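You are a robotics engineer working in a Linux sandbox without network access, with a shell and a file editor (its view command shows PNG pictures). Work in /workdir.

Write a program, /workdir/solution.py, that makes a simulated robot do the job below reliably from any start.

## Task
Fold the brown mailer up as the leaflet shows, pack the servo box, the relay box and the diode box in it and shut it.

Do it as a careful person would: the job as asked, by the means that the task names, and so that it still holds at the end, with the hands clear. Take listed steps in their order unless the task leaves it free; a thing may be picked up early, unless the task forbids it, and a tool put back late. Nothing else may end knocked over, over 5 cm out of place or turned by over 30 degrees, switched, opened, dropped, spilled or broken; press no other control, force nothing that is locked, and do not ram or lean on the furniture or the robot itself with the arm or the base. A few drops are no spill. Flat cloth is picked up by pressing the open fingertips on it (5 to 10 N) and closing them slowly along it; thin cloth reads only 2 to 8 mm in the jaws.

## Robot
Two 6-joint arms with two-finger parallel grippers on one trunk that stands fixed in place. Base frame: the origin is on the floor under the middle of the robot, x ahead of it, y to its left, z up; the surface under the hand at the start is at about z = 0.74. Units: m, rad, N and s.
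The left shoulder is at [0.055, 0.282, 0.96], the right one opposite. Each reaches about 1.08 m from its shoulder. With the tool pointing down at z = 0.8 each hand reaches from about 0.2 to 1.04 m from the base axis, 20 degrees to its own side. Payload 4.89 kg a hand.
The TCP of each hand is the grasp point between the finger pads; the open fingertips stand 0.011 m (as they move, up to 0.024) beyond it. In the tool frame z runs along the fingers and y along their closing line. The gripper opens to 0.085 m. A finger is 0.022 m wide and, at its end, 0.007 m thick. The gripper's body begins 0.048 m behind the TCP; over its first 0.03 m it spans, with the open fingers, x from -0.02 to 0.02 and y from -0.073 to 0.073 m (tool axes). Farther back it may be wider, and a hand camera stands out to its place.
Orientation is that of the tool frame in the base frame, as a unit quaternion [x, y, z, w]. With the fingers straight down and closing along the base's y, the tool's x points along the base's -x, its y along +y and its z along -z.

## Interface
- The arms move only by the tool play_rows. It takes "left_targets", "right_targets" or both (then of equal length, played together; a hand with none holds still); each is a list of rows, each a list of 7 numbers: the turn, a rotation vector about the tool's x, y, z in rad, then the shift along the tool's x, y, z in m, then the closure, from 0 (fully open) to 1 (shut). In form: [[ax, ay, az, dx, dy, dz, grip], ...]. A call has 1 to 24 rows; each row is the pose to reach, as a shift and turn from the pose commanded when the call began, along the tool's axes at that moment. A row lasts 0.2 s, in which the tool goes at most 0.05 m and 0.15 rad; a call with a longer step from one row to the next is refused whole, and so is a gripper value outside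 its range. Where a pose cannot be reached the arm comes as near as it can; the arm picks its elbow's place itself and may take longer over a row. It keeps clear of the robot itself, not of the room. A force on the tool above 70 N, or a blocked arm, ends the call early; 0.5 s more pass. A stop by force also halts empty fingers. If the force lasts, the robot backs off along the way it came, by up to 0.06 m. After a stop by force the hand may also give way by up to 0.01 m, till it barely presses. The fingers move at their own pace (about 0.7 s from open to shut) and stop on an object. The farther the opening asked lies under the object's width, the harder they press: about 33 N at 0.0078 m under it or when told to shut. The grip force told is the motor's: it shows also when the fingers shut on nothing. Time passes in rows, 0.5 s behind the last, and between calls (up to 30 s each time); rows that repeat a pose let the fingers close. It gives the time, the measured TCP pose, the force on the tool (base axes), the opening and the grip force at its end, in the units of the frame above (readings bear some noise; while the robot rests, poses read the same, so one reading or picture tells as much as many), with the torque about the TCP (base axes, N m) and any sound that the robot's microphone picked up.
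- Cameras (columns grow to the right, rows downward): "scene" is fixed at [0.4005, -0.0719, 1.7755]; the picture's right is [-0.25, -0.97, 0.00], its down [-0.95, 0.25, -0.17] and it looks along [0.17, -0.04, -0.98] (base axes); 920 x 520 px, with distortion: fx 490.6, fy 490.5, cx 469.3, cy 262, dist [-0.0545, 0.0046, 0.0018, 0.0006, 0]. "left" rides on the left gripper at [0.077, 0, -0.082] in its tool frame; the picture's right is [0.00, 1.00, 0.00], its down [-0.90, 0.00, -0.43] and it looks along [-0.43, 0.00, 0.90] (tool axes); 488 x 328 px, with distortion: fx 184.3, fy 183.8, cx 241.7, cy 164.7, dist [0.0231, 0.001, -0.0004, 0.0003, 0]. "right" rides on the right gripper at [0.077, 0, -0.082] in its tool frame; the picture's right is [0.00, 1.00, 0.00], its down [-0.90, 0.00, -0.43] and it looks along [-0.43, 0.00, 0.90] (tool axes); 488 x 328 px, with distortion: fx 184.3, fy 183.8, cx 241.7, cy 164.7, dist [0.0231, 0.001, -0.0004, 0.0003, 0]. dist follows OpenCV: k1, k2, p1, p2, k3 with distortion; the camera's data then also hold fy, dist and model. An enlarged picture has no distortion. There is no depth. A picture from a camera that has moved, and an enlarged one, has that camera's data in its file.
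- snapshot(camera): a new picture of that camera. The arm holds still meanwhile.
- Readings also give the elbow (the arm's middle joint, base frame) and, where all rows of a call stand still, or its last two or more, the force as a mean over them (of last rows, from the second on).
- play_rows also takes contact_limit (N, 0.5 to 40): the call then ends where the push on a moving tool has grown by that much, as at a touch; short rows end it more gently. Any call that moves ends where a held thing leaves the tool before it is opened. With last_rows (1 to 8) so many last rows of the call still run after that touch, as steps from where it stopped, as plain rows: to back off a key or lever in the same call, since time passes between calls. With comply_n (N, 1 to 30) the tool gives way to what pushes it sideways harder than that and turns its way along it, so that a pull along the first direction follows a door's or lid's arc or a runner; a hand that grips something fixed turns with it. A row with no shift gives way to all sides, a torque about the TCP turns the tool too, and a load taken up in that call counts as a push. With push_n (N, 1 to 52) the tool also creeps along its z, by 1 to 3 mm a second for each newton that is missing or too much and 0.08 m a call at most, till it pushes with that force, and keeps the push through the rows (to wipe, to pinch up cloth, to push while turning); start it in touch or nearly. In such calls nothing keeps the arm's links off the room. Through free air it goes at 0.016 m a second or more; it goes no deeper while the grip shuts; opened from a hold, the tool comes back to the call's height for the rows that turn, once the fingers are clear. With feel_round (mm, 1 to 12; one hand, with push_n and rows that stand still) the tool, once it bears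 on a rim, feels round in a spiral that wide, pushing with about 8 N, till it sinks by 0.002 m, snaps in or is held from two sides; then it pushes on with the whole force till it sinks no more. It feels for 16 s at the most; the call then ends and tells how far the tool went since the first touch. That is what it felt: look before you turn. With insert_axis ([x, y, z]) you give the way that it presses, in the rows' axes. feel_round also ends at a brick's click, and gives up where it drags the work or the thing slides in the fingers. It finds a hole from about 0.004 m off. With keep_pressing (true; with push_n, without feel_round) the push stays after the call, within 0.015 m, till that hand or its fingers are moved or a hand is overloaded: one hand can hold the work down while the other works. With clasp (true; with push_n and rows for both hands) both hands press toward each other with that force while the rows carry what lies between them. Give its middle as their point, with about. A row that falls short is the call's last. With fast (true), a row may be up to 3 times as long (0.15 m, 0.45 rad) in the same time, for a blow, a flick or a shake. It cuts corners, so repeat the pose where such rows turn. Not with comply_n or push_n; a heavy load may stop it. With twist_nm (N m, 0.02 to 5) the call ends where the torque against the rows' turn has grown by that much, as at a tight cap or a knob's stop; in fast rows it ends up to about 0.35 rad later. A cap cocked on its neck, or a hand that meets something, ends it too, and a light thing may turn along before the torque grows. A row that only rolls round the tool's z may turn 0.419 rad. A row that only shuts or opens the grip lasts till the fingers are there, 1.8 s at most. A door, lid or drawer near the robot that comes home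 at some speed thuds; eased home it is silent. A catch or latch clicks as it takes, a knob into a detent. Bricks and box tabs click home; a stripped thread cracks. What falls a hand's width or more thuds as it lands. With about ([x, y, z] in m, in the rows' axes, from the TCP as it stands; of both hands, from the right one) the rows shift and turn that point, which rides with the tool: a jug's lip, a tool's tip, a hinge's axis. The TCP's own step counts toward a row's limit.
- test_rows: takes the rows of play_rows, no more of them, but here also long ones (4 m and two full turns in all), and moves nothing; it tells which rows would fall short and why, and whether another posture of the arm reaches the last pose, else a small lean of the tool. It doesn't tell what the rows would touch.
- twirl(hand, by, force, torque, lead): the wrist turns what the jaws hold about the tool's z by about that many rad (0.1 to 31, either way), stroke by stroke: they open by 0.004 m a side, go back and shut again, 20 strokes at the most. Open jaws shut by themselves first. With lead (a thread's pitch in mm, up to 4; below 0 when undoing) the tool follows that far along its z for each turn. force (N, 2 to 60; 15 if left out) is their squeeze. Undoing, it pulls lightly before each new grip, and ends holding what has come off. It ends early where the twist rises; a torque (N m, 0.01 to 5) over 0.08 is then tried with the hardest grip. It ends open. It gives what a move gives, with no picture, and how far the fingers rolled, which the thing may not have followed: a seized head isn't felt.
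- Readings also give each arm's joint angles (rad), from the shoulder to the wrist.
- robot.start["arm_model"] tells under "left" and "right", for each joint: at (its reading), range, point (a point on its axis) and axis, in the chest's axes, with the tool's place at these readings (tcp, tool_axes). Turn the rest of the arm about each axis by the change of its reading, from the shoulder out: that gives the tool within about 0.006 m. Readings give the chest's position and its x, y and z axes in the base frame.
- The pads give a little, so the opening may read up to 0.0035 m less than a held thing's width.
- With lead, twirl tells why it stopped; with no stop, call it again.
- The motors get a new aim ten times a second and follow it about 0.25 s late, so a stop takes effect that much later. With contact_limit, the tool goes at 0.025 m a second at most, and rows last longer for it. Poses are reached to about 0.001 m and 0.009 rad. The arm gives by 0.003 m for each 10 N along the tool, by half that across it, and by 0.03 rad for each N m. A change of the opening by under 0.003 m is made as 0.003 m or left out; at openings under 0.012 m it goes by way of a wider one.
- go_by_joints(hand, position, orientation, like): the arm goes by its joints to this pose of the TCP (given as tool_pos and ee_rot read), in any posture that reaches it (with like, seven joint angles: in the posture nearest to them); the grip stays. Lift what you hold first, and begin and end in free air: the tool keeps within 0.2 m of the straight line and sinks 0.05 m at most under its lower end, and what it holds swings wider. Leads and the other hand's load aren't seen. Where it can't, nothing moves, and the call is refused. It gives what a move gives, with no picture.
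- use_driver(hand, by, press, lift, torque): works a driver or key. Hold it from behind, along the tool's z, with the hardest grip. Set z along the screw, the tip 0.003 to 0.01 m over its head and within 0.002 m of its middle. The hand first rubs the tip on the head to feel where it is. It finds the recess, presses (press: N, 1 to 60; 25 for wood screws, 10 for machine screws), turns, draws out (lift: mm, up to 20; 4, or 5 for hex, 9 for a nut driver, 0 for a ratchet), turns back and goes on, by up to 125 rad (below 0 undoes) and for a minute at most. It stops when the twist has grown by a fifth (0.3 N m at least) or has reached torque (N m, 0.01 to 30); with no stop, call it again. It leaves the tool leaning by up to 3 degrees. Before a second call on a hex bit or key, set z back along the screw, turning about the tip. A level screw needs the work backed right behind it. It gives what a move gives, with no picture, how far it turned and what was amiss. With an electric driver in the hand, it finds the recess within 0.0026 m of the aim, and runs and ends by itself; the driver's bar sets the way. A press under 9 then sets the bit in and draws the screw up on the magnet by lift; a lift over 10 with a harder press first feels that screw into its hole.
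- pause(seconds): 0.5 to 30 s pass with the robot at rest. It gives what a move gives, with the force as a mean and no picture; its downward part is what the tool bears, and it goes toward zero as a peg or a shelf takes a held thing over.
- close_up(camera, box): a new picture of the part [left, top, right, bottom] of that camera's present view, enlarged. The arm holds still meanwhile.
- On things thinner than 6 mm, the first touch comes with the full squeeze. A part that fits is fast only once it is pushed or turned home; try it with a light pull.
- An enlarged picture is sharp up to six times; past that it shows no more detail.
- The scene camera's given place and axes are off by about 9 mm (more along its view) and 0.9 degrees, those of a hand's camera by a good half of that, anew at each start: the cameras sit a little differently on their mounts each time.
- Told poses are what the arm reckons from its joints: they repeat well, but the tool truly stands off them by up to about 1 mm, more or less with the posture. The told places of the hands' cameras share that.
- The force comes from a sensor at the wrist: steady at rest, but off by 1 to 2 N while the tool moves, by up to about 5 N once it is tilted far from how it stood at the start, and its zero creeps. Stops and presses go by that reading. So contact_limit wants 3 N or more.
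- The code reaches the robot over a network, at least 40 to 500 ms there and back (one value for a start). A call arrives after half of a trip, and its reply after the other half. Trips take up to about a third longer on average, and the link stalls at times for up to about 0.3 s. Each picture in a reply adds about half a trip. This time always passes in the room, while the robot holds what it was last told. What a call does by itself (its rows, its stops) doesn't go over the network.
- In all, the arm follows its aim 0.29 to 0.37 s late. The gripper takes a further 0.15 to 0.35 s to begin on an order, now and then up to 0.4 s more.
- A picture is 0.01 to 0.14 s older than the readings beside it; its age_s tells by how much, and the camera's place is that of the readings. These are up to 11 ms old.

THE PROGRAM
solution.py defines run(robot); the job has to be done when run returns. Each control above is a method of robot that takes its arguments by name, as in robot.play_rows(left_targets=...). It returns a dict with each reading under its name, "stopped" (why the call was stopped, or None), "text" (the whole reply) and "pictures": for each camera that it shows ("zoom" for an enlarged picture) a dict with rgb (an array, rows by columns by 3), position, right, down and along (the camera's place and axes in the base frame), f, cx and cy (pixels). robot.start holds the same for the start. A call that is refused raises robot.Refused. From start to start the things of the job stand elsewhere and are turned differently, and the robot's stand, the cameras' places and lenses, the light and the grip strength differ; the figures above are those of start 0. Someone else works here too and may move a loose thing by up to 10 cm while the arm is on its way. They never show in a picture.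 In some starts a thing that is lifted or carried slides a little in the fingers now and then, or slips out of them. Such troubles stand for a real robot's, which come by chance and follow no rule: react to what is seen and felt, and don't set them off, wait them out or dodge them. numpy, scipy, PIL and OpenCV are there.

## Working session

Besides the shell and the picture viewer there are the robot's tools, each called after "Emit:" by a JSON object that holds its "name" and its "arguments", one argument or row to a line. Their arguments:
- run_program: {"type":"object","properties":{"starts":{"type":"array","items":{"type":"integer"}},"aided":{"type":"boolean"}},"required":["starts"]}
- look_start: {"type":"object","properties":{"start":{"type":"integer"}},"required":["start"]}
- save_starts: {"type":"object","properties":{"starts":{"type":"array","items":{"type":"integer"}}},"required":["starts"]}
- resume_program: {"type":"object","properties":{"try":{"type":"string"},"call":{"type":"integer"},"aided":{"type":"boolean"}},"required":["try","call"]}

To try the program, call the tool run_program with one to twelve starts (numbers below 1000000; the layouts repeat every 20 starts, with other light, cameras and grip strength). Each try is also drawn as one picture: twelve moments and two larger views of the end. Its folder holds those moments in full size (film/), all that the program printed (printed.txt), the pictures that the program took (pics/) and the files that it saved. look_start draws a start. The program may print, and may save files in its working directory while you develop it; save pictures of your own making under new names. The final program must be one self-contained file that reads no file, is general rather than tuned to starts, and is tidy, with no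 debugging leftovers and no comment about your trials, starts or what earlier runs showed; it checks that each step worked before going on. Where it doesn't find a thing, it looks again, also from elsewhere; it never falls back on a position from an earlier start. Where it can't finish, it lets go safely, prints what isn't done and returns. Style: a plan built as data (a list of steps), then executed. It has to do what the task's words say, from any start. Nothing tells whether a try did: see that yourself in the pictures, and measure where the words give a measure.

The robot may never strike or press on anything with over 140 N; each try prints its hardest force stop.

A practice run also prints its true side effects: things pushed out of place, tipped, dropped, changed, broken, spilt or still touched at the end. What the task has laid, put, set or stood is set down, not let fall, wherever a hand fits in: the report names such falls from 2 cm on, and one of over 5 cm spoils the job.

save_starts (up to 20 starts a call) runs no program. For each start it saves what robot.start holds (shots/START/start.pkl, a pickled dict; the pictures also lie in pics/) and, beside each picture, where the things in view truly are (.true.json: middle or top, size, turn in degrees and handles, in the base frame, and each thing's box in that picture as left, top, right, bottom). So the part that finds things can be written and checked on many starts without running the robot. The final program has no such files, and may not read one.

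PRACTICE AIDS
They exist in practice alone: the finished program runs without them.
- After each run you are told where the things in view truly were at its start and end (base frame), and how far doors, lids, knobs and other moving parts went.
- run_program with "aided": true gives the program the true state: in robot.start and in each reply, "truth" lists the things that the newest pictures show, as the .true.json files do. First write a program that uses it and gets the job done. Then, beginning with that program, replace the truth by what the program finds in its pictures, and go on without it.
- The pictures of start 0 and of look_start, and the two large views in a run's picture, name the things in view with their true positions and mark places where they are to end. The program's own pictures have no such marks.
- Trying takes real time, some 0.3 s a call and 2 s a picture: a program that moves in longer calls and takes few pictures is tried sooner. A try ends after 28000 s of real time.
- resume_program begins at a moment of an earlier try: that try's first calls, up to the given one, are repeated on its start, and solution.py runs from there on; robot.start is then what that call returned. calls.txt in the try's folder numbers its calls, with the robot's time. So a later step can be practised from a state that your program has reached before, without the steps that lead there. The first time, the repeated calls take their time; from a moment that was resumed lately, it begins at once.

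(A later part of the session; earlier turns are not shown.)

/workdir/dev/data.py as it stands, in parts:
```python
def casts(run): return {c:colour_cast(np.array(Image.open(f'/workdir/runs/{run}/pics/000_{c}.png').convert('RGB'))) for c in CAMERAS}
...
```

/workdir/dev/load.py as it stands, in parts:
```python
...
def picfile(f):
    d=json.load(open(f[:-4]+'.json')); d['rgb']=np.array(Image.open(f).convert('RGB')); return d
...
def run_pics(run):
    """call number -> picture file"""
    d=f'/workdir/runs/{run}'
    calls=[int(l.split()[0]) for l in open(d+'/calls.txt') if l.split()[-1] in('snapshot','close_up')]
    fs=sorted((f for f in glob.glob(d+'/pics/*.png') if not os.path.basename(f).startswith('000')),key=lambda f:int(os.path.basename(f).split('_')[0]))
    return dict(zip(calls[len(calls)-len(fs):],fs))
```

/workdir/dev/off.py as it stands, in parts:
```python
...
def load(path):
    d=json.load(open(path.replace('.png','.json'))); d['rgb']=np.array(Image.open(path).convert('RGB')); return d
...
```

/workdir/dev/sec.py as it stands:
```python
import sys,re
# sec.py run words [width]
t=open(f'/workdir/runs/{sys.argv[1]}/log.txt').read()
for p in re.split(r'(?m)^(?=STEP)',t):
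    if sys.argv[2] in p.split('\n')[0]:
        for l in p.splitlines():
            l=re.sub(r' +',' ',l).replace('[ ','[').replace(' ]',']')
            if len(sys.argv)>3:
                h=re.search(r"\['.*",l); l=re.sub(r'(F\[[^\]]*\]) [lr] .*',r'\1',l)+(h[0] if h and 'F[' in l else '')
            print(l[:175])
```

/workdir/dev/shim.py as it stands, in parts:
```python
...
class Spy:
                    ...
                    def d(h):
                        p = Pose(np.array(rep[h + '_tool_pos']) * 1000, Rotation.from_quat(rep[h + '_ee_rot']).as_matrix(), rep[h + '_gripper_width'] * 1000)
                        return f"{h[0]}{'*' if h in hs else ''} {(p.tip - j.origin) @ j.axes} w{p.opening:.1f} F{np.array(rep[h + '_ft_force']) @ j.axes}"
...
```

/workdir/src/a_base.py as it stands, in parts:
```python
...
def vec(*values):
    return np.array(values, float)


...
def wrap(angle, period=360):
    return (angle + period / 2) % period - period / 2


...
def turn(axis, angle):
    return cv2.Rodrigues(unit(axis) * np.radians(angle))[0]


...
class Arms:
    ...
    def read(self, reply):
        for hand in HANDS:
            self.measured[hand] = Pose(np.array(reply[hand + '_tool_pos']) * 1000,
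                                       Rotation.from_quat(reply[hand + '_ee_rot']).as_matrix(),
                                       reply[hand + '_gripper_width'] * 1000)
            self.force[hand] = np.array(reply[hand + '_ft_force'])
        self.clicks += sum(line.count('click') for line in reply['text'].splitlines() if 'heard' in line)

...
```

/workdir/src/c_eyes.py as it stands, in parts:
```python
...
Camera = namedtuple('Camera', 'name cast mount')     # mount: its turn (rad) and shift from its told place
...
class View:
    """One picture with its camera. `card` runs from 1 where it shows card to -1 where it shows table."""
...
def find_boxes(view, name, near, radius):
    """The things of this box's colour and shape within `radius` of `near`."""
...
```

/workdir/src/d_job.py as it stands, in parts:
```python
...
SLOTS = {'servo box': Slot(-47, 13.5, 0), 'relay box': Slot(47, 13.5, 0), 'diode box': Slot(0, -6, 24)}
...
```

```bash
cd /workdir && cat src/f_plan.py; cat dev/build.py; cat dev/shim.py 2>/dev/null | head -120; ls dev
```

```text
# ---------------------------------------------------------------- the plan

Step = namedtuple('Step', 'words action check tries', defaults=[None, 4])
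LOOSE_EAR = -90, -27, 180


def held(hand, where, action):
    """The action, done while the other hand holds the mailer down."""
    def held_action(job):
        for _ in range(4):
            if job.is_holding(OTHER[hand], where):
                return action(job)
            job.hold(OTHER[hand], where)
            job.release(hand)
            job.stand_by(hand)
            job.look()
        raise Trouble('the mailer does not stay under the hand')
    return held_action


def fold(words, action, hand, hold, angles, **details):
    """A step after which each crease named in `angles` has to rest between its least and most angle."""
    def check(job):
        job.stand_by(hand)
        job.look({crease: usual for crease, (_, usual, _) in angles.items()})
        return all(least <= job.state[crease] <= most for crease, (least, _, most) in angles.items())
    return Step(words, held(hand, hold, partial(action, hand=hand, **details)), check)


def side_wall(hand, hold):
    """Only the clicks tell a latched side wall from one that rests beside its slots."""
    step = fold(f'roll the {hand} side wall in', roll_side_wall, hand, hold,
                {f'{hand} outer wall': (75, 90, 105), f'{hand} wall top': (0, 80, 180),
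                 f'{hand} inner wall': (0, 100, 180)})
    return step._replace(check=lambda job: step.check(job) and job.tabs_home[hand] >= 2, tries=6)


def blank_is_placed(job):
    find_blank(job)
    return at_work_place(job)


def clear_hands(job):
    for hand in HANDS:
        job.release(hand)
        job.stand_by(hand)


PLAN = [
    Step('find the mailer', find_blank),
    Step('calibrate the cameras', calibrate),
    Step('find the boxes and a place to work', survey),
    *(Step(f'set the {name} aside', partial(set_aside, name=name), partial(is_aside, name=name), 5)
      for name in ('relay box', 'diode box', 'servo box')),
    Step('find the mailer again', find_blank),
    Step('move the mailer to the work place', move_blank, blank_is_placed, 6),
    Step('calibrate the cameras at the work place', calibrate),
    fold('raise the front wall', raise_front_wall, 'right', 'floor', {'front wall': (45, 60, 100)}),
    fold('break the back crease', break_back_crease, 'right', 'back wall',
         {'back wall': (8, 18, 100), 'front wall': (45, 60, 100)}),
    fold('raise the back wall', swing_back_wall, 'right', 'side flap', {'back wall': (50, 63, 100)}),
    fold('set the back wall upright', overfold_back_wall, 'right', 'side flap',
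         {'back wall': (80, 89, 105), 'left back ear': LOOSE_EAR, 'right back ear': LOOSE_EAR}),
    fold('set the front wall upright', overfold_front_wall, 'right', 'side flap',
         {'front wall': (80, 89, 105), 'left front ear': LOOSE_EAR, 'right front ear': LOOSE_EAR}),
    *(fold(f'fold the {hand} {wall} ear in', fold_ear, hand, 'side flap',
           {f'{hand} {wall} ear': (65, 86, 125), f'{wall} wall': (0, 81, 125)}, wall=wall)
      for hand in ('right', 'left') for wall in ('back', 'front')),
    fold('square the front and back walls', square_walls, 'left', 'side flap',
         {'front wall': (82, 88, 100), 'back wall': (82, 88, 100)}),
    side_wall('left', 'side flap'),
    side_wall('right', 'side wall'),
    fold('crease the tuck flap', break_tuck_flap, 'right', 'side wall',
         {'lid': (-40, -23, -10), 'tuck flap': (35, 52, 90)}),
    *(Step(f'pack the {name}', held('right', 'side wall', partial(pack, name=name)), partial(is_packed, name=name), 5)
      for name in SLOTS),
    *(fold(f'fold the {hand} wing in', fold_wing, hand, 'side wall', {f'{hand} wing': (81, 92, 125)})
      for hand in ('right', 'left')),
    fold('shut the lid', shut_lid, 'left', 'side wall', {'lid': (85, 90, 100), 'tuck flap': (70, 89, 125)}),
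    Step('take the hands away', clear_hands),
]


def let_go(job, hand):
    """Set down a box that the hand holds, open the fingers and lift them clear."""
    job.holds.pop(hand, None)
    with suppress(Trouble, job.robot.Refused):
        aim, opening = job.arms.aim[hand], job.arms.measured[hand].opening
        if opening > max(aim.opening + 4, 15):
            job.go(hand, [within_reach(hand, aim).raised(TABLE + 2 - aim.tip[2])], contact_limit=6)
        job.go(hand, [job.arms.aim[hand].opened(min(opening + 10, OPEN))])
        job.back_out(hand, max(TABLE + 130 - job.arms.aim[hand].tip[2], 20))


def succeeds(job, step, part):
    """Run a step's action or check; after trouble, free the hands that don't hold the mailer down."""
    try:
        return part(job) is not False
    except (Trouble, job.robot.Refused) as trouble:
        print(f'Trouble in "{step.words}": {trouble}')
        for hand in HANDS:
            if hand not in job.holds:
                let_go(job, hand)
        return False


def carry_out(job, step):
    for _ in range(step.tries):
        done = succeeds(job, step, step.action)
        if succeeds(job, step, step.check) if step.check else done:
            return True
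    return False


def run(robot):
    job = Job(robot)
    for index, step in enumerate(PLAN):
        if not carry_out(job, step):
            for hand in HANDS:
                let_go(job, hand)
            print('Not done:', '; '.join(step.words for step in PLAN[index:]))
            return
    print('The mailer is folded, packed and shut.')
"""build.py final | build.py [truth=1] [until=words] [resume=RUN:step index]"""
import sys,glob,pickle,base64,py_compile,zlib
src=''.join(open(f).read() for f in sorted(glob.glob('/workdir/src/[a-z]_*.py')))
if sys.argv[1:]!=['final']:
    opt=dict(a.split('=',1) for a in sys.argv[1:])
    if 'resume' in opt:
        run,k=opt['resume'].split(':'); d=pickle.load(open(glob.glob(f'/workdir/runs/{run}*/**/data.pkl',recursive=True)[0],'rb'))
        steps=[pickle.loads(s) for s in d['steps']]; s=[s for s in steps if k in s['words']][0]
        import json; s['scene']=json.load(open(sorted(glob.glob(f'/workdir/runs/{run}*/pics/*_scene.json'))[0]))
        print('resume at call',s['call'],s['words']); opt['resume']=base64.b64encode(pickle.dumps(s)).decode()
    src+=f'\nOPT = {opt!r}\n'+open('/workdir/dev/shim.py').read()
    if 'extra' in opt: src+=open('/workdir/dev/'+opt['extra']).read()
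open('/workdir/solution.py','w').write(src); py_compile.compile('/workdir/solution.py',doraise=True)


# ================================================================ development shim
import pickle, time, base64, traceback
np.set_printoptions(precision=1, suppress=True, linewidth=200)
SHORT = {n: ''.join(w[0] for w in n.split()).upper() for n in STATE[3:]}
SHORT.update({'lid': 'LID', 'left wing': 'LLW', 'right wing': 'RLW'})
LOG = open('log.txt', 'w')
def log(*a): print(*a, file=LOG, flush=True)

class Spy:
    def __init__(s, robot, n=0):
        s.r, s.n, s.start, s.Refused, s.truth, s.t, s.shots = robot, n, robot.start, robot.Refused, {}, robot.start['t'], []
        s.seen = {}; s.job = None
    def __getattr__(s, name):
        def call(**k):
            s.n += 1
            rep = getattr(s.r, name)(**k); s.t = rep.get('t', s.t)
            tr = rep.get('truth')
            if name in ('snapshot', 'close_up'):
                tr = (tr.get('things', tr) if isinstance(tr, dict) else tr) or []
                for t in tr:
                    n = t['name'].replace('brown mailer ', '').replace('lid wing', 'wing'); s.truth[n] = t; s.seen[n] = s.n
            else:
                extra = [l for l in rep['text'].split('\n') if l.strip() and not l.startswith(('left_', 'right_', 't:', 'chest', 'left joints allow', 'right joints allow', 'stops so far'))]
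                j = s.job; hs = [h for h in HANDS if h + '_targets' in k]
                if j is not None and j.state is not None:
                    def d(h):
                        p = Pose(np.array(rep[h + '_tool_pos']) * 1000, Rotation.from_quat(rep[h + '_ee_rot']).as_matrix(), rep[h + '_gripper_width'] * 1000)
                        return f"{h[0]}{'*' if h in hs else ''} {(p.tip - j.origin) @ j.axes} w{p.opening:.1f} F{np.array(rep[h + '_ft_force']) @ j.axes}"
                    log('    ', s.n, f'{s.t:.0f}', *[d(h) for h in (hs + [h for h in HANDS if h not in hs])], str(extra)[:170] if extra and not rep.get('stopped') else '')
                if rep.get('stopped'): log('   STOP', s.n, rep['stopped'][:(170 if '70 N' in rep['stopped'] else 60)])
            return rep
        return call

def true_state(spy, old):
    T = spy.truth; fresh = {n for n, k in spy.seen.items() if k > spy.n - 3}
    if 'brown mailer' not in fresh: return None
    m = T['brown mailer']; src = [(0, 0)]; dst = [m['centre'][:2]]
    for n, p in {'front wall': (0, -54), 'back wall': (0, 54), 'left outer wall': (-88, 0), 'right outer wall': (88, 0), 'lid': (0, 112), 'tuck flap': (0, 216.6), 'left inner wall': (-153.3, 0), 'right inner wall': (153.3, 0), 'left wall top': (-146.4, 0), 'right wall top': (146.4, 0)}.items():
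        if n in fresh and T[n]['pivot'][2] < .743: src.append(p); dst.append(T[n]['pivot'][:2])
    src = np.array(src, float); dst = np.array(dst) * 1000; a = src - src.mean(0); b = dst - dst.mean(0)
    yaw = np.degrees(np.arctan2((a[:, 0] * b[:, 1] - a[:, 1] * b[:, 0]).sum(), (a * b).sum()))
    yaw = m['yaw'] + np.clip(wrap(yaw - m['yaw']), -.5, .5) if len(src) > 1 else m['yaw']
    c = dst.mean(0) - turn(Z, yaw)[:2, :2] @ src.mean(0)
    st = {**old, 'x': c[0], 'y': c[1], 'yaw': yaw}; known = {n for n in STATE[3:] if n in fresh}
    st.update({n: float(T[n]['now']) for n in known})
    for n in fresh:
        if n.endswith(' ear'):
            w = n.split()[1] + ' wall'
            if w not in known:
                p = (np.array(T[n]['pivot']) * 1000 - (*c, TABLE)) @ turn(Z, yaw); st[w] = np.degrees(np.arctan2(p[2] - 1.4, (-p[1] if 'front' in w else p[1]) - 54))
    for h in HANDS:
        n = h + ' wall top'
        if n in fresh and h + ' outer wall' not in known:
            p = (np.array(T[n]['pivot']) * 1000 - (*c, TABLE)) @ turn(Z, yaw); st[h + ' outer wall'] = np.degrees(np.arctan2(p[2] - 1.4, abs(p[0]) - 88)); known.add(h + ' outer wall')
        n = h + ' inner wall'
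        if n in fresh and T[n]['pivot'][2] < .76:
            for k in (' outer wall', ' wall top'):
                if h + k not in known: st[h + k] = 0.; known.add(h + k)
    return st, known, m['tilt']

def show(st, known=None):
    return f"({st['x']:.1f},{st['y']:.1f},{st['yaw']:.1f}) " + ' '.join(f"{SHORT[n]}{'' if known is None or n in known else '?'}={st[n]:.0f}" for n in STATE[3:] if abs(st[n]) >= 2.5)

DATA = {'looks': [], 'steps': []}
def save(): pickle.dump(DATA, open('data.pkl', 'wb'))
def compare(job, tag, before=None, creases=(), count=3):
    spy = job.robot; got = true_state(spy, getattr(job, 'true', job.state))
    rec = dict(tag=tag, call=spy.n, count=count, before=before, creases=creases, seen=dict(job.state), mounts={k: c.mount.copy() for k, c in job.cameras.items()}, truth=got, boxes={n: spy.truth.get(n) for n in BOX_COLOURS})
    DATA['looks'].append(rec)
    if got is None: log('  LOOK', spy.n, tag, 'seen', show(job.state)); return
    st, known, tilt = got; job.true = st
    err = {n: job.state[n] - st[n] for n in STATE}
    log('  LOOK', spy.n, tag, show(st, known), f'tilt {tilt}' if tilt else '', f"| err {err['x']:.1f},{err['y']:.1f},{wrap(err['yaw']):.1f}", *[f'{SHORT[n]}{err[n]:+.0f}' for n in STATE[3:] if n in known and abs(err[n]) > 4])
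    if OPT.get('truth') and tag == 'look':
        st.update({n: v for n, v in dict(creases).items() if n not in known and (n.split()[-1] not in ('wall', 'top') or n.split()[0] not in HANDS or job.tabs_home[n.split()[0]])}); job.state = dict(st)

_look = Job.look
def look(job, creases=(), *a, **k):
    before = dict(job.state); t0 = time.process_time()
    try: return _look(job, creases, *a, **k)
    finally: compare(job, 'look', before, creases)
Job.look = look
_find = find_blank
def find_blank(job):
    v = _find(job); compare(job, 'blank'); return v
PLAN = [s._replace(action=find_blank) if s.action is _find else s for s in PLAN]
_see = see_box
def see_box(job, hand, name, *a, **k):
    r = _see(job, hand, name, *a, **k); t = job.robot.truth.get(name); b = job.boxes[name]
    DATA['looks'].append(dict(tag='box', call=job.robot.n, name=name, hand=hand, truth=t, box=tuple(b), found=bool(r), mounts={k: c.mount.copy() for k, c in job.cameras.items()}))
    log('  BOX', job.robot.n, name, bool(r), np.array(b[:3]), b.size, f'{b.fit:.2f}', *(['err', vec(b.x - t['centre'][0] * 1000, b.y - t['centre'][1] * 1000, wrap(b.yaw - t['yaw'], 180)), 'tilt', t['tilt']] if t else []))
    return r

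def run(robot):
    res = pickle.loads(base64.b64decode(OPT['resume'])) if 'resume' in OPT else None
    if res: robot.start['pictures'] = {c: {**res['scene'], 'rgb': np.full((520, 920, 3), 99, np.uint8)} for c in CAMERAS}
    spy = Spy(robot, res['call'] if res else 0); job = Job(spy); spy.job = job; first = 0; tries = []
    if res:
        first = [s.words for s in PLAN].index(res['words']); job.__dict__.update(res['job']); job.arms.aim = {h: Pose(*p) for h, p in res['aim'].items()}
        job.boxes = {n: Box(*b) for n, b in job.boxes.items()}; job.cameras = {n: Camera(*b) for n, b in job.cameras.items()}; job.overview.camera = job.cameras['scene']
        if job.room is not None: job.room = job.room.astype(float)
    try:
        for index, step in list(enumerate(PLAN))[first:]:
            d = {k: v for k, v in job.__dict__.items() if k not in ('robot', 'arms', 'overview')}; d['boxes'] = {n: tuple(b) for n, b in job.boxes.items()}; d['cameras'] = {n: tuple(b) for n, b in job.cameras.items()}
            if job.room is not None: d['room'] = np.minimum(job.room, 255).astype(np.uint8)
            DATA['steps'].append(pickle.dumps(dict(words=step.words, call=spy.n, job=d, aim={h: tuple(p) for h, p in job.arms.aim.items()})))
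            if step.words == OPT.get('until'): break
            log(f'STEP {index} call {spy.n} t {spy.t:.0f} {step.words}'); count = [0]
            def action(job, step=step): count[0] += 1; log(' TRY', count[0]); step.action(job)
            ok = carry_out(job, step._replace(action=action))
            if step.action is calibrate: compare(job, 'calibrated', count=7); log('  mounts', {k: (c.mount * (1000, 1000, 1000, 1, 1, 1)).round(1) for k, c in job.cameras.items()})
            if step.action is survey: log('  work place', job.work_place)
            if count[0] > 1: tries.append(f'{step.words} x{count[0]}')
            save()
            if not ok:
                print('FAILED', index, step.words, 'call', spy.n); log('FAILED', step.words); [let_go(job, h) for h in HANDS]; break
        else: print('ALL DONE')
    except SystemExit: pass
all.sh
build.py
chk.py
data.py
e1.py
e2.py
e3.py
e4.py
e5.py
e6.py
e7.py
e8.py
ed.py
fake.py
geo.py
kin.py
lib.py
lib_old.py
load.py
mk.sh
model.py
mont.py
off.py
s1.py
s2.py
s3.py
s4.py
s5.py
sec.py
shim.py
t1.py
t2.py
t3.py
t4.py
t5.py
t6.py
t7.py
t8.py
trk.py
x1.py
x2.py
x3.py
```

```bash
cd /workdir && sed -n 1,52p src/d_job.py; ls runs | tail -12; python3 dev/sec.py 063_start59 "pack the diode" | cut -c1-190 | head -90
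```

```text
# ---------------------------------------------------------------- the job

CAMERAS = ('scene', *HANDS)
Hold = namedtuple('Hold', 'tip lean camera opening force')
HOLDS = {     # for the right hand, just above the card; mirrored for the left
    'floor': Hold((-15, 25, 12), (35, 15), (0, -1), 0, 25),
    'back wall': Hold((5, 82, 11.5), (35, 10), (0, -1), 0, 20),
    'side flap': Hold((145, 0, 11.3), (30, 0), (1, 0), OPEN, 25),
    'side wall': Hold((91.5, -18, 65), (32, 0), (1, 0), 44, 30),
}


class Job:
    """The robot, and what is known of the table, the mailer and the boxes."""

    def __init__(self, robot):
        self.robot, self.arms = robot, Arms(robot)
        pictures = robot.start['pictures']
        self.cameras = {name: Camera(name, colour_cast(pictures[name]['rgb']), np.zeros(6)) for name in CAMERAS}
        self.overview = View(self.cameras['scene'], pictures['scene'])
        self.state = self.room = self.work_place = None
        self.boxes, self.holds = {}, {}
        self.tabs_home = dict.fromkeys(HANDS, 0)

    @property
    def axes(self):
        return turn(Z, self.state['yaw'])

    @property
    def origin(self):
        return vec(self.state['x'], self.state['y'], TABLE)

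    def at(self, tip, axes, opening=0.0):
        """The pose with the fingertips at this place, given in the mailer's frame."""
        return Pose.of_tip(self.origin + self.axes @ tip, self.axes @ axes, opening)

    def touching(self, point, side, axes, opening=0.0):
        """The pose in which the fingertips touch `point` from `side`."""
        toward = np.clip(side @ axes[:, :2] / 0.2, -1, 1)
        return self.at(point + axes[:, :2] @ (toward * (PAD_WIDTH / 2, PAD_THICKNESS + opening / 2)), axes, opening)

    def tip(self, hand):
        return (self.arms.measured[hand].tip - self.origin) @ self.axes

    def force(self, hand):
        return self.arms.force[hand] @ self.axes

    def point(self, panel, x, y):
        """Where this point of the flat blank is now, in the mailer's frame."""
        axes, shift = placements(self.state)[panel]
060_start33
061_start33
062_start33
063_start35
063_start48
063_start49
063_start51
063_start53
063_start54
063_start56
063_start58
063_start59
STEP 24 call 316 t 522 pack the diode box
 TRY 1
 317 523 l* [-90.6 -18.3 105.] w44.0 F[-1. 1.2 0.2] r [165.4 -50.5 169.2] w85.1 F[-1.2 -0.2 -1.3] 
 STOP 317 stopped in row 2 (left hand): the held thing left the tool; 
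 318 524 l* [-91.3 -17.5 117.2] w44.0 F[-0.6 0.8 0.1] r [165.4 -50.5 169.2] w85.1 F[-1.5 -0.2 -1.3] 
 319 525 l* [-92.5 -18.3 64.6] w44.0 F[-1.2 1. 0.3] r [165.2 -50.7 169.3] w85.1 F[-1.3 0.1 -1.4] 
 320 526 l* [-91.8 -17.3 56.6] w45.5 F[-1.7 0.6 28.5] r [165.3 -50.9 169.4] w85.1 F[-1.4 0.2 -1.6] 
 321 527 r* [164.5 -49.8 170.7] w85.1 F[-1.3 0.2 -1.6] l [-91.7 -17.1 56.4] w45.5 F[-2. -0.7 30.7] 
 LOOK 324 look (463.1,-3.0,-87.1) FW=90 BW=90 LID=-22 LFE=90 LBE=90 LOW=90 LWT=81 LIW=98 RFE?=90 RBE?=83 ROW=90 RWT=80 | err -1.6,-0.4,0.2 LFE-4 LBE-5
 325 531 r* [490.6 -39.6 128.5] w85.1 F[-0.4 0.8 -1.1] l [-93.2 -17.9 56.2] w45.5 F[-2. -0.4 30.] 
 BOX 326 diode box True [448.3 -495.7 90.5] (36, 62, 21) 0.94 err [-0.7 0.3 0.5] tilt 0
 327 532 r* [491.4 -40.8 61.8] w85.1 F[0. 0.5 -0.9] l [-93.3 -17.9 56.2] w45.5 F[-1.9 0.2 29.5] 
 BOX 328 diode box True [448.3 -495.7 90.5] (36, 62, 21) 0.97 err [-0.7 0.3 0.5] tilt 0
 329 534 r* [488.9 -63.8 32.9] w60.3 F[-0.1 0.4 -1.1] l [-93.3 -18.1 56.1] w45.5 F[-2.4 0.8 29.3] 
 330 536 r* [489.7 -63.6 11.4] w60.3 F[-0.2 0.9 -0.9] l [-93.3 -18.1 56.1] w45.5 F[-1.7 0.6 29.3] 
 331 538 r* [489.4 -64.2 7.7] w34.8 F[-0.4 0.8 -0.9] l [-93.3 -18.1 56.1] w45.5 F[-1.9 0.9 29.7] 
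 332 542 r* [58.4 -29.9 78.4] w28.1 F[0.2 0.9 -1.5] l [-93.5 -17.9 55.8] w45.5 F[-2.8 1. 29.] 
 STOP 332 stopped in row 19 (right hand): the held thing left the tool
 333 543 r* [58.4 -30.2 79.7] w38.1 F[0.3 0.5 -1.4] l [-93.4 -17.9 55.8] w45.5 F[-2.1 0.8 29.3] 
 334 544 r* [58.4 -30.3 130.4] w38.1 F[0. 0.5 -1.6] l [-93.4 -17.9 55.7] w45.5 F[-2.8 1. 28.5] 
 335 545 r* [10. -14.7 119.4] w85.1 F[-0.4 0.9 -1.4] l [-93.5 -17.9 55.7] w45.5 F[-1.9 1. 29.] 
 337 548 r* [165.3 -49.9 169.9] w85.1 F[-1.9 -0.3 -1.2] l [-93.5 -17.9 55.6] w45.5 F[-2.8 0.9 29.] 
 TRY 2
 338 550 r* [58.4 -30.8 130.4] w85.1 F[0.3 0.6 -1.3] l [-93.6 -17.9 55.6] w45.5 F[-2.2 0.7 28.9] 
 BOX 339 diode box True [458. -135.3 84.5] (36, 62, 21) 0.80 err [-4. -3.3 -7.5] tilt 0
 340 551 r* [131.5 -10.1 130.] w85.1 F[-0.1 1. -1.4] l [-93.5 -17.9 55.5] w45.5 F[-3.7 0.9 28.8] 
 BOX 341 diode box True [459.5 -130.9 92.5] (36, 62, 21) 0.95 err [-2.5 1.1 0.5] tilt 0
 342 552 r* [127.1 -9.5 60.9] w85.5 F[0.2 -0.3 1.9] l [-93.6 -17.6 55.5] w45.5 F[-1.5 -0.1 30.] 
 BOX 343 diode box True [460.1 -131.1 92.5] (36, 62, 21) 0.98 err [-1.9 0.9 0.5] tilt 0
 344 554 r* [127.8 -31.3 34.7] w63.6 F[0.7 -0.6 1.9] l [-93.8 -19.3 31.2] w44.0 F[-0.2 1. 0.7] 
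 STOP 344 stopped in row 1 (left hand): the held thing left the tool; 
 345 555 r* [127.2 -31.5 34.] w63.6 F[0.7 2. 1.6] l [-93.8 -19.3 31.2] w44.0 F[-0.2 1.4 0.7] 
 346 557 r* [126.3 -31.5 16.1] w65.1 F[-1. 0.5 8.2] l [-93.9 -19.4 31.2] w44.0 F[-0.3 1.6 0.4] 
 347 563 r* [125.4 -29.3 22.4] w35.2 F[0.5 -0.4 37.4] l [-94. -19.7 31.4] w44.0 F[-0. 1.7 0.2] 
 348 567 r* [4.7 -29.8 35.9] w33.3 F[21.6 -9.2 41.5] l [-97.7 -19.5 25.7] w43.3 F[-13.8 5.1 -15.9] 
 349 568 r* [5.9 -28.4 38.9] w29.6 F[2. -1. 9.7] l [-95.2 -19.7 30.2] w44.0 F[-3.9 0.9 -3.1] 
 STOP 349 stopped in row 1 (right hand): the force on the tool changed
 350 569 r* [5.3 -28.8 37.] w44.8 F[0.4 -0.2 3.2] l [-93.6 -19.3 30.7] w44.0 F[-1.5 1.2 -1.3] 
 351 570 r* [5.2 -29.1 61.4] w43.7 F[-0.3 0.4 -1.8] l [-93.6 -19.2 30.8] w44.0 F[-0.3 1.2 -0.5] 
 352 571 r* [0.2 -14.8 100.8] w40.7 F[0.1 0.8 -1.6] l [-93.4 -19.3 30.8] w44.0 F[-0.5 1.4 0.2] 
 353 573 r* [10.1 -14.8 119.8] w84.7 F[-0.2 0.3 -1.5] l [-93.5 -19.3 30.8] w44.0 F[-0.8 1. 0.1] 
 355 575 r* [165.2 -50.3 170.6] w84.7 F[-1.9 0.3 -1.5] l [-93.5 -19.2 30.7] w44.0 F[-0.9 1.5 -0.4] 
 TRY 3
 356 576 l* [-92.5 -19.6 90.6] w44.0 F[-0.7 1.2 -0.2] r [164.6 -50.5 170.4] w84.7 F[-1.6 0.2 -1.6] 
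 357 577 l* [-90.9 -18.3 65.3] w44.0 F[-0.4 1. 0.4] r [164.7 -50.9 170.6] w84.7 F[-1.1 -0.3 -1.3] 
 358 579 l* [-90.6 -17.2 55.9] w45.5 F[-1. -0.5 26.4] r [164.6 -51.1 170.7] w84.7 F[-1.5 0.3 -1.7] 
 359 580 r* [164.9 -50.3 170.] w84.7 F[-1.5 -0.5 -1.3] l [-91.1 -16.8 55.3] w45.5 F[-1. -1.2 28.9] 
 LOOK 362 look (455.0,-7.2,-86.2) FW=90 BW=90 LID=-19 LFE=90 LBE=90 LOW=90 LWT=81 LIW=98 RFE?=90 RBE?=83 ROW=89 RWT=94 | err -2.0,-0.2,0.0 LFE-4 LBE-4 RWT-15
 363 582 l* [-93.6 -7.6 104.2] w44.0 F[-0.4 1.2 -0.1] r [160.8 -43.1 169.7] w84.7 F[-1. 0.1 -1.7] 
 STOP 363 stopped in row 2 (left hand): the held thing left the tool; 
 364 583 l* [-94.5 -7.7 116.] w44.0 F[-0.5 0.7 -0.1] r [160.8 -43.1 169.7] w84.7 F[-1.1 -0.1 -2.] 
 365 584 l* [-90.9 -18.6 64.7] w44.0 F[-1. 1.8 0.8] r [160.9 -43.3 169.8] w84.7 F[-1.2 0.3 -1.7] 
 366 586 l* [-90.6 -17.6 58.] w45.1 F[-2. -0.9 27.7] r [160.7 -43.5 169.9] w84.7 F[-1.7 0.1 -1.4] 
 367 587 r* [164.7 -50.4 169.3] w84.7 F[-1.6 -0.3 -1.3] l [-90.7 -17.5 57.9] w45.5 F[-1.5 -1.3 30.6] 
 LOOK 370 look (455.0,-7.2,-86.2) FW=90 BW=90 LID=-19 LFE=90 LBE=90 LOW=90 LWT=81 LIW=98 RFE?=90 RBE?=83 ROW=89 RWT=94 | err -1.8,-0.3,0.0 LFE-4 LBE-4 RWT-15
 371 590 r* [1.5 -20.9 130.2] w84.7 F[0.6 1.3 -0.9] l [-90.9 -17.6 57.8] w45.5 F[-1.9 -1.2 30.7] 
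 BOX 372 diode box False [432.9 -10.1 90.] (36, 62, 21) 0.98 err [-30.1 122.9 -1.] tilt 0
 373 592 r* [-0.9 -60.2 258.9] w84.7 F[-0.1 0.5 -2.] l [-90.9 -17.6 57.7] w45.5 F[-2.2 -0.8 29.7] 
 376 597 r* [692.5 97.1 128.7] w84.7 F[-0.4 0.8 -1.4] l [-91. -17.4 57.6] w45.5 F[-2.1 -1.7 29.7] 
 BOX 377 diode box False [596.9 -692. 169.5] (36, 62, 21) 0.80 err [133.9 -559. 78.5] tilt 0
 378 600 r* [689.5 58.5 259.1] w84.7 F[0.4 0.7 -1.7] l [-91. -17.4 57.5] w45.5 F[-1.6 -0.9 29.1] 
 381 604 r* [128.3 -0.1 130.5] w84.7 F[0. 0.1 -1.2] l [-91.1 -17.4 57.4] w45.5 F[-2.2 -1.2 28.7] 
 BOX 382 diode box True [460.7 -133. 91.] (36, 62, 21) 0.95 err [-2.3 -0. 0.] tilt 0
 383 606 r* [124.7 -1.1 60.8] w84.7 F[-0.2 0.4 -0.7] l [-91.1 -17.4 57.3] w45.5 F[-1.7 -1.2 29.] 
 BOX 384 diode box True [461.4 -133.2 91.5] (36, 62, 21) 0.98 err [-1.6 -0.2 0.5] tilt 0
 385 608 r* [125.4 -23.1 32.8] w59.9 F[-0.1 0.7 -1.] l [-90.9 -18.3 33.4] w44.0 F[-0.4 1.6 0.8] 
 STOP 385 stopped in row 1 (left hand): the held thing left the tool; 
 386 609 r* [125.3 -24.6 33.] w59.9 F[0.3 0.3 -0.9] l [-90.9 -18.1 33.5] w44.0 F[-0.6 1.3 0.5] 
 387 610 r* [124.2 -24.2 23.5] w59.9 F[-0.4 1.1 0.1] l [-90.9 -18.2 33.5] w44.0 F[-0.5 1.1 0.4] 
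 STOP 387 stopped in row 1 (right hand): the force on the tool changed
 388 612 r* [123.9 -25. 25.2] w69.9 F[0. 0.4 -1.3] l [-90.9 -18.2 33.5] w44.0 F[-0.7 1.2 0.3] 
 389 614 r* [123.1 -25.6 129.8] w69.9 F[-0.4 0.3 -1.7] l [-90.8 -18.2 33.4] w44.0 F[-0.4 1. 0.1] 
 390 615 r* [10.6 -14.4 119.5] w84.7 F[0.2 0.6 -1.] l [-91. -18.2 33.5] w44.0 F[-1.1 1.4 0.2] 
 392 617 r* [164.9 -49.8 170.5] w84.7 F[-1.5 -0.3 -2.2] l [-90.9 -18.2 33.4] w44.0 F[-0.6 0.8 0.1] 
 TRY 4
 393 618 l* [-89.8 -18.6 92.7] w44.0 F[-0.5 1.4 0.] r [164.7 -49.5 170.4] w84.7 F[-1.6 -0.7 -1.3] 
 394 619 l* [-92. -18. 65.8] w44.0 F[-1. 0.8 0.9] r [164.6 -49.8 170.5] w84.7 F[-1.5 -0.2 -2.1] 
 395 621 l* [-91.6 -18.3 41.3] w44.0 F[-0.2 1.2 0.6] r [164.6 -49.7 170.4] w84.7 F[-1.5 -0.6 -1.3] 
 396 622 l* [-91.8 -18.5 100.2] w44.0 F[-0.3 1.1 -0.7] r [164.6 -49.6 170.4] w84.7 F[-1.2 -0.1 -1.6] 
 397 623 l* [-92.7 -18.4 101.5] w54.0 F[0.1 1.3 0.] r [164.7 -49.7 170.4] w84.7 F[-1.3 -0.1 -1.8] 
 398 624 l* [-92.9 -18.3 129.1] w54.0 F[-0.9 1.4 0.8] r [164.7 -49.6 170.4] w84.7 F[-1.4 -0.4 -1.4] 
 399 625 r* [164.5 -49.7 170.4] w84.7 F[-1.5 -0.2 -1.3] l [-92.7 -18.5 129.4] w54.0 F[-0.8 1.5 0.5] 
 400 626 r* [164.7 -49.8 190.3] w84.7 F[-1.1 -0.2 -1.6] l [-92.6 -18.3 129.3] w54.0 F[-0.6 1.7 0.7] 
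 401 628 r* [9.5 -15. 120.2] w84.7 F[0.2 0.6 -1.1] l [-92.6 -18.5 129.4] w54.0 F[-0.7 1.5 0.8] 
 403 630 r* [165.9 -49.9 169.4] w84.7 F[-1.5 -0.4 -1.6] l [-92.6 -18.3 129.4] w54.0 F[-0.7 1.2 0.2] 
 TRY 5
 404 631 l* [-91.6 -17.9 65.] w44.0 F[-0.2 1.4 0.6] r [165.8 -50. 169.3] w84.7 F[-1.4 -0.4 -1.5] 
 405 633 l* [-91.5 -17.8 42.1] w44.0 F[-0. 1.1 0.3] r [165.9 -49.8 169.2] w84.7 F[-1.4 -0.4 -1.7] 
 406 634 l* [-91.7 -18.3 100.1] w44.0 F[-1. 1.3 0.3] r [165.8 -49.7 169.2] w84.7 F[-1.5 -0.9 -1.8] 
 407 635 l* [-92.6 -17.6 101.9] w54.0 F[-0.5 1.2 0.] r [165.9 -49.8 169.2] w84.7 F[-1.4 -0.8 -1.5] 
```

```bash
cd /workdir && for r in runs/0[4-6]*; do f=$r/log.txt; [ -f $f ] || continue; awk -v r=$r '/^STEP/{step=$0} /STOP.*held thing left/{ if (step ~ /aside|pack/ ) print r, substr(step,1,60), "|", substr(prev,1,70), "|", substr($0,1,60)} {prev=$0}' $f; done | grep -v "row [12] (left" | cut -c1-230; grep -l "slipped out" runs/*/printed.txt; ls runs/063_start59; cat runs/063_start59/printed.txt
```

```text
runs/040_start16 STEP 22 call 355 t 566 pack the diode box |      356 568 r* [527.  -97.2 132.9] w84.8 F[-0.2  0.3  0.1] l [-93.  - |    STOP 356 stopped in row 9 (left hand): the held thing lef
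runs/041_start5 STEP 5 call 51 t 56 set the servo box aside |      60 74 r* [ 291.8 -118.9   39.7] w27.5 F[-0.2  0.2 -0.5] l [-552.  |    STOP 60 stopped in row 1 (right hand): the held thing lef
runs/063_start59 STEP 24 call 316 t 522 pack the diode box |      332 542 r* [ 58.4 -29.9  78.4] w28.1 F[ 0.2  0.9 -1.5] l [-93.5 - |    STOP 332 stopped in row 19 (right hand): the held thing l
calls.txt
data.pkl
film
film.png
log.txt
pics
printed.txt
solution.py
Trouble in "pack the diode box": stopped in row 19 (right hand): the held thing left the tool; the commanded pose is now the measured one
Trouble in "pack the diode box": the fingers came down on the diode box
Trouble in "pack the diode box": the left hand did not find the side wall
Trouble in "pack the diode box": the left hand did not find the side wall
FAILED 24 pack the diode box call 413
pack the diode box x5 t 646
(455.0,-7.2,-86.2) FW=90 BW=90 LID=-19 LFE=90 LBE=90 LOW=90 LWT=81 LIW=98 RFE=90 RBE=83 ROW=89 RWT=94
```

```bash
cd /workdir && for r in runs/0*; do f=$r/log.txt; [ -f $f ] || continue; n=$(grep -c "^STEP.*pack" $f); a=$(grep -c "^STEP.*aside" $f); [ $((n+a)) -gt 0 ] && echo -n "$(basename $r):$a/$n "; done; echo; grep -h "left the tool" runs/*/printed.txt | cut -c1-120 | sort | uniq -c | sort -rn | head -20; sed -n 325,340p runs/063_start59/calls.txt | cut -c1-200
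```

```text
034_start0:3/0 034_start12:3/0 034_start16:3/0 036_start0:3/0 036_start12:2/0 036_start16:3/0 040_start0:3/0 040_start12:3/0 040_start16:3/3 041_start0:3/3 041_start12:3/3 041_start17:3/3 041_start4:3/3 041_start5:3/3 047_start21:3/3 047_start22:3/3 047_start23:3/3 047_start26:3/3 047_start27:3/3 047_start30:3/3 052_start28:3/0 052_start29:3/0 052_start31:3/0 052_start33:3/0 052_start34:3/0 052_start35:3/0 052_start36:3/0 052_start38:3/0 052_start39:3/0 063_start35:3/3 063_start48:3/3 063_start49:3/3 063_start51:3/3 063_start53:3/3 063_start54:3/3 063_start56:3/3 063_start58:3/3 063_start59:3/3 
      1 Trouble in "set the servo box aside": stopped in row 1 (right hand): the held thing left the tool; the commanded pose is
      1 Trouble in "pack the diode box": stopped in row 19 (right hand): the held thing left the tool; the commanded pose is now
      1    note 93 ['stopped in row 2 (right hand): the held thing left the tool; the commanded pose is now the measured one']
      1    note 8 ['stopped in row 2 (right hand): the held thing left the tool; the commanded pose is now the measured one']
      1    note 56 ['stopped in row 2 (right hand): the held thing left the tool; the commanded pose is now the measured one']
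      1    note 24 ['stopped in row 3 (right hand): the held thing left the tool; the commanded pose is now the measured one']
      1    note 24 ['stopped in row 13 (right hand): the held thing left the tool; the commanded pose is now the measured one']
      1    note 17 ['stopped in row 2 (left hand): the held thing left the tool; the commanded pose is now the measured one']
      1    STOP 93 stopped in row 2 (right hand): the held thing left the tool; the commanded pose is now the measured one
      1    STOP 8 stopped in row 2 (right hand): the held thing left the tool; the commanded pose is now the measured one
      1    STOP 56 stopped in row 2 (right hand): the held thing left the tool; the commanded pose is now the measured one
      1    STOP 24 stopped in row 3 (right hand): the held thing left the tool; the commanded pose is now the measured one
      1    STOP 24 stopped in row 13 (right hand): the held thing left the tool; the commanded pose is now the measured one
      1    STOP 17 stopped in row 2 (left hand): the held thing left the tool; the commanded pose is now the measured one
325 531.0 s play_rows
326 531.1 s snapshot
327 532.3 s play_rows
328 532.4 s snapshot
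329 533.9 s play_rows
330 535.5 s play_rows
331 537.8 s play_rows
332 542.0 s play_rows
333 543.1 s play_rows
334 544.2 s play_rows
335 545.4 s play_rows
336 545.4 s snapshot
337 547.5 s play_rows
338 549.6 s play_rows
339 549.7 s snapshot
340 550.9 s play_rows
```

```bash
cd /workdir && cat dev/load.py dev/data.py dev/t7.py dev/all.sh dev/ed.py dev/x2.py; tail -12 dev/shim.py
```

```text
import json,pickle,glob,sys,time,os
from PIL import Image
for f in sorted(glob.glob('/workdir/src/[a-z]_*.py')): exec(compile(open(f).read(),f,'exec'))
np.set_printoptions(precision=2,suppress=True,linewidth=200)
def shot(s):
    st=pickle.load(open(f'/workdir/shots/{s}/start.pkl','rb')); T={}
    for f in glob.glob(f'/workdir/shots/{s}/pics/*.true.json'):
        d=json.load(open(f)); T.update({t['name']:t for t in (d.get('things',d) if isinstance(d,dict) else d)})
    return st,T
def picfile(f):
    d=json.load(open(f[:-4]+'.json')); d['rgb']=np.array(Image.open(f).convert('RGB')); return d
def grid(ims,cols,out='/workdir/v/m.png'):
    h=max(i.shape[0] for i in ims); w=max(i.shape[1] for i in ims); rows=-(-len(ims)//cols); o=np.zeros((rows*h,cols*w,3),np.uint8)
    for k,i in enumerate(ims): o[k//cols*h:k//cols*h+i.shape[0],k%cols*w:k%cols*w+i.shape[1]]=i if i.ndim==3 else i[...,None]
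    Image.fromarray(o).save(out)
import re as _re
def run_pics(run):
    """call number -> picture file"""
    d=f'/workdir/runs/{run}'
    calls=[int(l.split()[0]) for l in open(d+'/calls.txt') if l.split()[-1] in('snapshot','close_up')]
    fs=sorted((f for f in glob.glob(d+'/pics/*.png') if not os.path.basename(f).startswith('000')),key=lambda f:int(os.path.basename(f).split('_')[0]))
    return dict(zip(calls[len(calls)-len(fs):],fs))
def casts(run): return {c:colour_cast(np.array(Image.open(f'/workdir/runs/{run}/pics/000_{c}.png').convert('RGB'))) for c in CAMERAS}
class Replay(Job):
    def __init__(s,run,d):
        s.P=run_pics(run); s.cast=casts(run); s.room=pickle.loads(d['steps'][-1])['job']['room'].astype(float)
    def at_look(s,L): s.L=L; s.cameras={c:Camera(c,s.cast[c],L['mounts'][c].copy()) for c in CAMERAS}; return s
    def view(s,c): return View(s.cameras[c],picfile(s.P[s.L['call']-2+CAMERAS.index(c)]))
    def scene_detail(s): return s.view('scene')
def looks(run):
    d=pickle.load(open(f'/workdir/runs/{run}/data.pkl','rb')); R=Replay(run,d)
    for L in d['looks']:
        if L['tag']=='look':
            L['job']=lambda L=L:R.at_look(L); L['views']=lambda L=L:R.at_look(L).views()
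            yield L
SHORT = {n: ''.join(w[0] for w in n.split()).upper() for n in STATE[3:]}
SHORT.update({'lid': 'LID', 'left wing': 'LLW', 'right wing': 'RLW'})
def show(st): return f"({st['x']:.1f},{st['y']:.1f},{st['yaw']:.1f}) " + ' '.join(f"{SHORT[n]}={st[n]:.0f}" for n in STATE[3:] if abs(st[n]) >= 2.5)
def crop(view,st,size=300,half=None):
    p=view.project(np.vstack(outlines(st))); h,w=view.hue.shape; p=np.clip(p,0,(w,h)); c=(p.min(0)+p.max(0))/2; r=half or (p.max(0)-p.min(0)).max()/2+10; k=size/2/r
    return np.array([[k,0,size/2-k*c[0]],[0,k,size/2-k*c[1]]])
exec(open('/workdir/dev/load.py').read()); exec(open('/workdir/dev/data.py').read())
run=sys.argv[1]; d=pickle.load(open(f'/workdir/runs/{run}/data.pkl','rb')); P=run_pics(run); C=casts(run); E=[]
for L in d['looks']:
    if L['tag']=='box' and L['truth']:
        v=View(Camera(L['hand'],C[L['hand']],L['mounts'][L['hand']]),picfile(P[L['call']])); t=L['truth']; c=vec(*t['centre'][:2])*1000
        f=find_boxes(v,L['name'],c,200)
        if not f: print(run,L['call'],L['name'],'none'); continue
        b=max(f,key=lambda b:b.fit); e=(b.x-c[0],b.y-c[1],wrap(b.yaw-t['yaw'],180),b.fit); E.append(e)
        if np.hypot(*e[:2])>4.5 or abs(e[2])>3 or b.size!=BOX_SIZES[0] or b.fit<.88: print(run,L['call'],L['name'],vec(*e),b.size)
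E=np.array(E); print(run,len(E),E.mean(0),E.std(0))
export OMP_NUM_THREADS=1 OPENBLAS_NUM_THREADS=1; cd /workdir; s=$1; o=$2; shift; shift
echo "$@" | tr ' ' '\n' | xargs -P2 -I{} sh -c "python3 dev/$s {} '$o' > v/o_{}.txt 2>&1"
for r in "$@"; do cat v/o_$r.txt; done
def sub(f,a,b):
    p='/workdir/'+f; s=open(p).read(); assert s.count(a)==1,(f,a,s.count(a)); open(p,'w').write(s.replace(a,b))
def between(f,a,b,new):
    """replace from a up to (not including) b; b=None: to the end"""
    p='/workdir/'+f; s=open(p).read(); assert s.count(a)==1,(f,a,s.count(a)); i=s.index(a); j=s.index(b,i+1) if b else len(s); open(p,'w').write(s[:i]+new+s[j:])

def peek(job, hand, tag):
    for c in (hand, 'scene', OTHER[hand]): job.robot.snapshot(camera=c)
    got = true_state(job.robot, job.state)
    if got:
        st, known, _ = got; axes, shift = placements(st)[hand + ' inner wall']; e = (axes @ vec(209.3 * SIDE[hand], 0, 1.4) + shift - job.origin) @ job.axes
        print(tag, *[f"{SHORT[n]}{'' if n in known else '?'}={st[n]:.0f}" for n in (hand + ' outer wall', hand + ' wall top', hand + ' inner wall')], 'edge', e[::2], 'tip', job.tip(hand)[::2], 'F', job.force(hand)[::2])
_rsf = raise_side_flap
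def raise_side_flap(job, hand):
    go = job.go; n = [0]
    def slow(h, path, **k):
        if k.get("step") in (6, 7) and len(path) < 12:
            for p in path: go(h, [p], **k); peek(job, h, n[0]); n[0] += 1
        else: return go(h, path, **k)
    job.go = slow
    _rsf(job, hand)
    raise SystemExit
            ok = carry_out(job, step._replace(action=action))
            if step.action is calibrate: compare(job, 'calibrated', count=7); log('  mounts', {k: (c.mount * (1000, 1000, 1000, 1, 1, 1)).round(1) for k, c in job.cameras.items()})
            if step.action is survey: log('  work place', job.work_place)
            if count[0] > 1: tries.append(f'{step.words} x{count[0]}')
            save()
            if not ok:
                print('FAILED', index, step.words, 'call', spy.n); log('FAILED', step.words); [let_go(job, h) for h in HANDS]; break
        else: print('ALL DONE')
    except SystemExit: pass
    except Exception: print(traceback.format_exc()[-600:]); log(traceback.format_exc())
    save(); print('; '.join(tries), f't {spy.t:.0f}'); log('END', spy.n, spy.t)
    if hasattr(job, 'true'): print(show(job.true))
```

```bash
cd /workdir && cat > dev/t9.py <<'EOF'
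exec(open('/workdir/dev/load.py').read()); exec(open('/workdir/dev/data.py').read())
import re
run=sys.argv[1]; d=pickle.load(open(f'/workdir/runs/{run}/data.pkl','rb')); P=run_pics(run); C=casts(run)
steps=[pickle.loads(s) for s in d['steps']]; out=[]
for s,n in zip(steps,steps[1:]):
    if s['words'].startswith('pack'):
        name=s['words'][9:]; call=max(c for c in P if c<=n['call']); st=n['job']['state']; cam=Camera(*n['job']['cameras']['right'])
        v=View(cam,picfile(P[call])); f=find_boxes(v,name,vec(st['x'],st['y']),200)
        for b in f:
            p=(vec(b.x-st['x'],b.y-st['y'],0)@turn(Z,st['yaw']))[:2]-SLOTS[name][:2]
            out.append(f'{name[:5]} {p.round(0)} {wrap(b.yaw-st["yaw"],180):.0f} {b.size[0]} {b.fit:.2f}')
print(run,' | '.join(out))
EOF
sh dev/all.sh t9.py x 063_start35 063_start48 063_start49 063_start51 063_start53 063_start54 063_start56 063_start58 063_start59 047_start21 047_start22 047_start23 047_start26 047_start27 047_start30 2>&1 | cut -c1-200
```

```text
063_start35 servo [4. 5.] 2 36 0.95 | servo [4. 5.] 1 36 0.96 | relay [-2.  6.] 2 36 0.95 | relay [-2.  6.] 2 36 0.95 | diode [-0.  8.] 2 36 0.91 | diode [-0.  8.] 2 36 0.91
063_start48 servo [2. 4.] 0 36 0.97 | servo [2. 4.] -1 36 0.97 | relay [-0.  5.] -3 36 0.96 | relay [-1.  5.] -2 36 0.96 | diode [1. 9.] -1 36 0.88
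063_start49 servo [1. 5.] 2 36 0.95 | servo [0. 5.] 3 36 0.96 | relay [-3.  4.] 1 36 0.95 | relay [-3.  4.] 1 36 0.95 | diode [-1.  8.] 0 36 0.88 | diode [-1.  8.] 0 36 0.88
063_start51 servo [2. 6.] 1 36 0.97 | servo [2. 6.] 1 36 0.96 | relay [-2.  6.] 0 36 0.93 | relay [-2.  6.] 0 36 0.93 | diode [-4.  7.] -10 36 0.84 | diode [-4.  7.] -10 36 0.84
063_start53 servo [3. 7.] 5 36 0.90 | servo [2. 7.] 3 36 0.93 | relay [-3.  6.] 1 36 0.93 | relay [-3.  6.] 2 36 0.86 | diode [-1.  6.] 1 36 0.92
063_start54 servo [3. 3.] 4 36 0.91 | servo [2. 3.] 2 36 0.93 | relay [-3.  2.] 1 36 0.95 | relay [-3.  2.] 1 36 0.95 | diode [0. 8.] -1 36 0.92 | diode [-2.  7.] -8 36 0.88
063_start56 servo [3. 8.] 1 36 0.92 | servo [3. 8.] 0 36 0.93 | relay [-3.  5.] -0 36 0.94 | relay [-3.  5.] -0 36 0.94 | diode [1. 6.] -0 36 0.90 | diode [1. 6.] -0 36 0.90
063_start58 servo [3. 7.] 5 36 0.89 | servo [2. 8.] 2 36 0.92 | relay [-2.  4.] 1 36 0.92 | relay [-2.  4.] 1 36 0.92 | diode [0. 7.] 1 36 0.93 | diode [0. 7.] 1 36 0.93
063_start59 servo [2. 9.] 5 36 0.90 | servo [1. 9.] 2 36 0.92 | relay [-4.  5.] 1 36 0.94 | relay [-4.  5.] 1 36 0.94
047_start21 servo [2. 5.] 2 36 0.95 | servo [2. 4.] 1 36 0.96 | relay [-2.  6.] 0 36 0.94 | relay [-2.  6.] 0 36 0.94 | diode [-1.  9.] -1 36 0.90 | diode [-1.  9.] -1 36 0.90
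047_start22 servo [2. 4.] 4 36 0.91 | servo [1. 4.] 2 36 0.93 | relay [-3.  4.] -1 36 0.94 | relay [-3.  4.] -1 36 0.94 | diode [ 0. 11.] 2 36 0.89 | diode [ 0. 11.] 2 36 0.89
047_start23 servo [2. 4.] 4 36 0.94 | servo [1. 4.] 2 36 0.97 | relay [-3.  4.] 2 36 0.94 | relay [-3.  4.] 2 36 0.94 | diode [-1.  9.] -6 36 0.88 | diode [-1.  9.] -6 36 0.88
047_start26 servo [3. 6.] 2 36 0.94 | servo [2. 6.] 2 36 0.94 | relay [-2.  4.] -1 36 0.98 | relay [-2.  4.] -1 36 0.98 | diode [ 0. 11.] -1 36 0.90 | diode [ 0. 11.] -1 36 0.90
047_start27 servo [3. 7.] 2 36 0.91 | servo [2. 7.] 0 36 0.94 | relay [-3.  5.] 1 36 0.95 | relay [-3.  5.] 1 36 0.95 | diode [-1.  8.] 1 36 0.90 | diode [-1.  8.] 1 36 0.90
047_start30 servo [3. 7.] 5 36 0.86 | servo [1. 7.] 3 36 0.88 | relay [-3.  5.] 0 36 0.95 | relay [-3.  5.] 0 36 0.95 | diode [-1.  8.] 1 36 0.91 | diode [-1.  8.] 1 36 0.91
```

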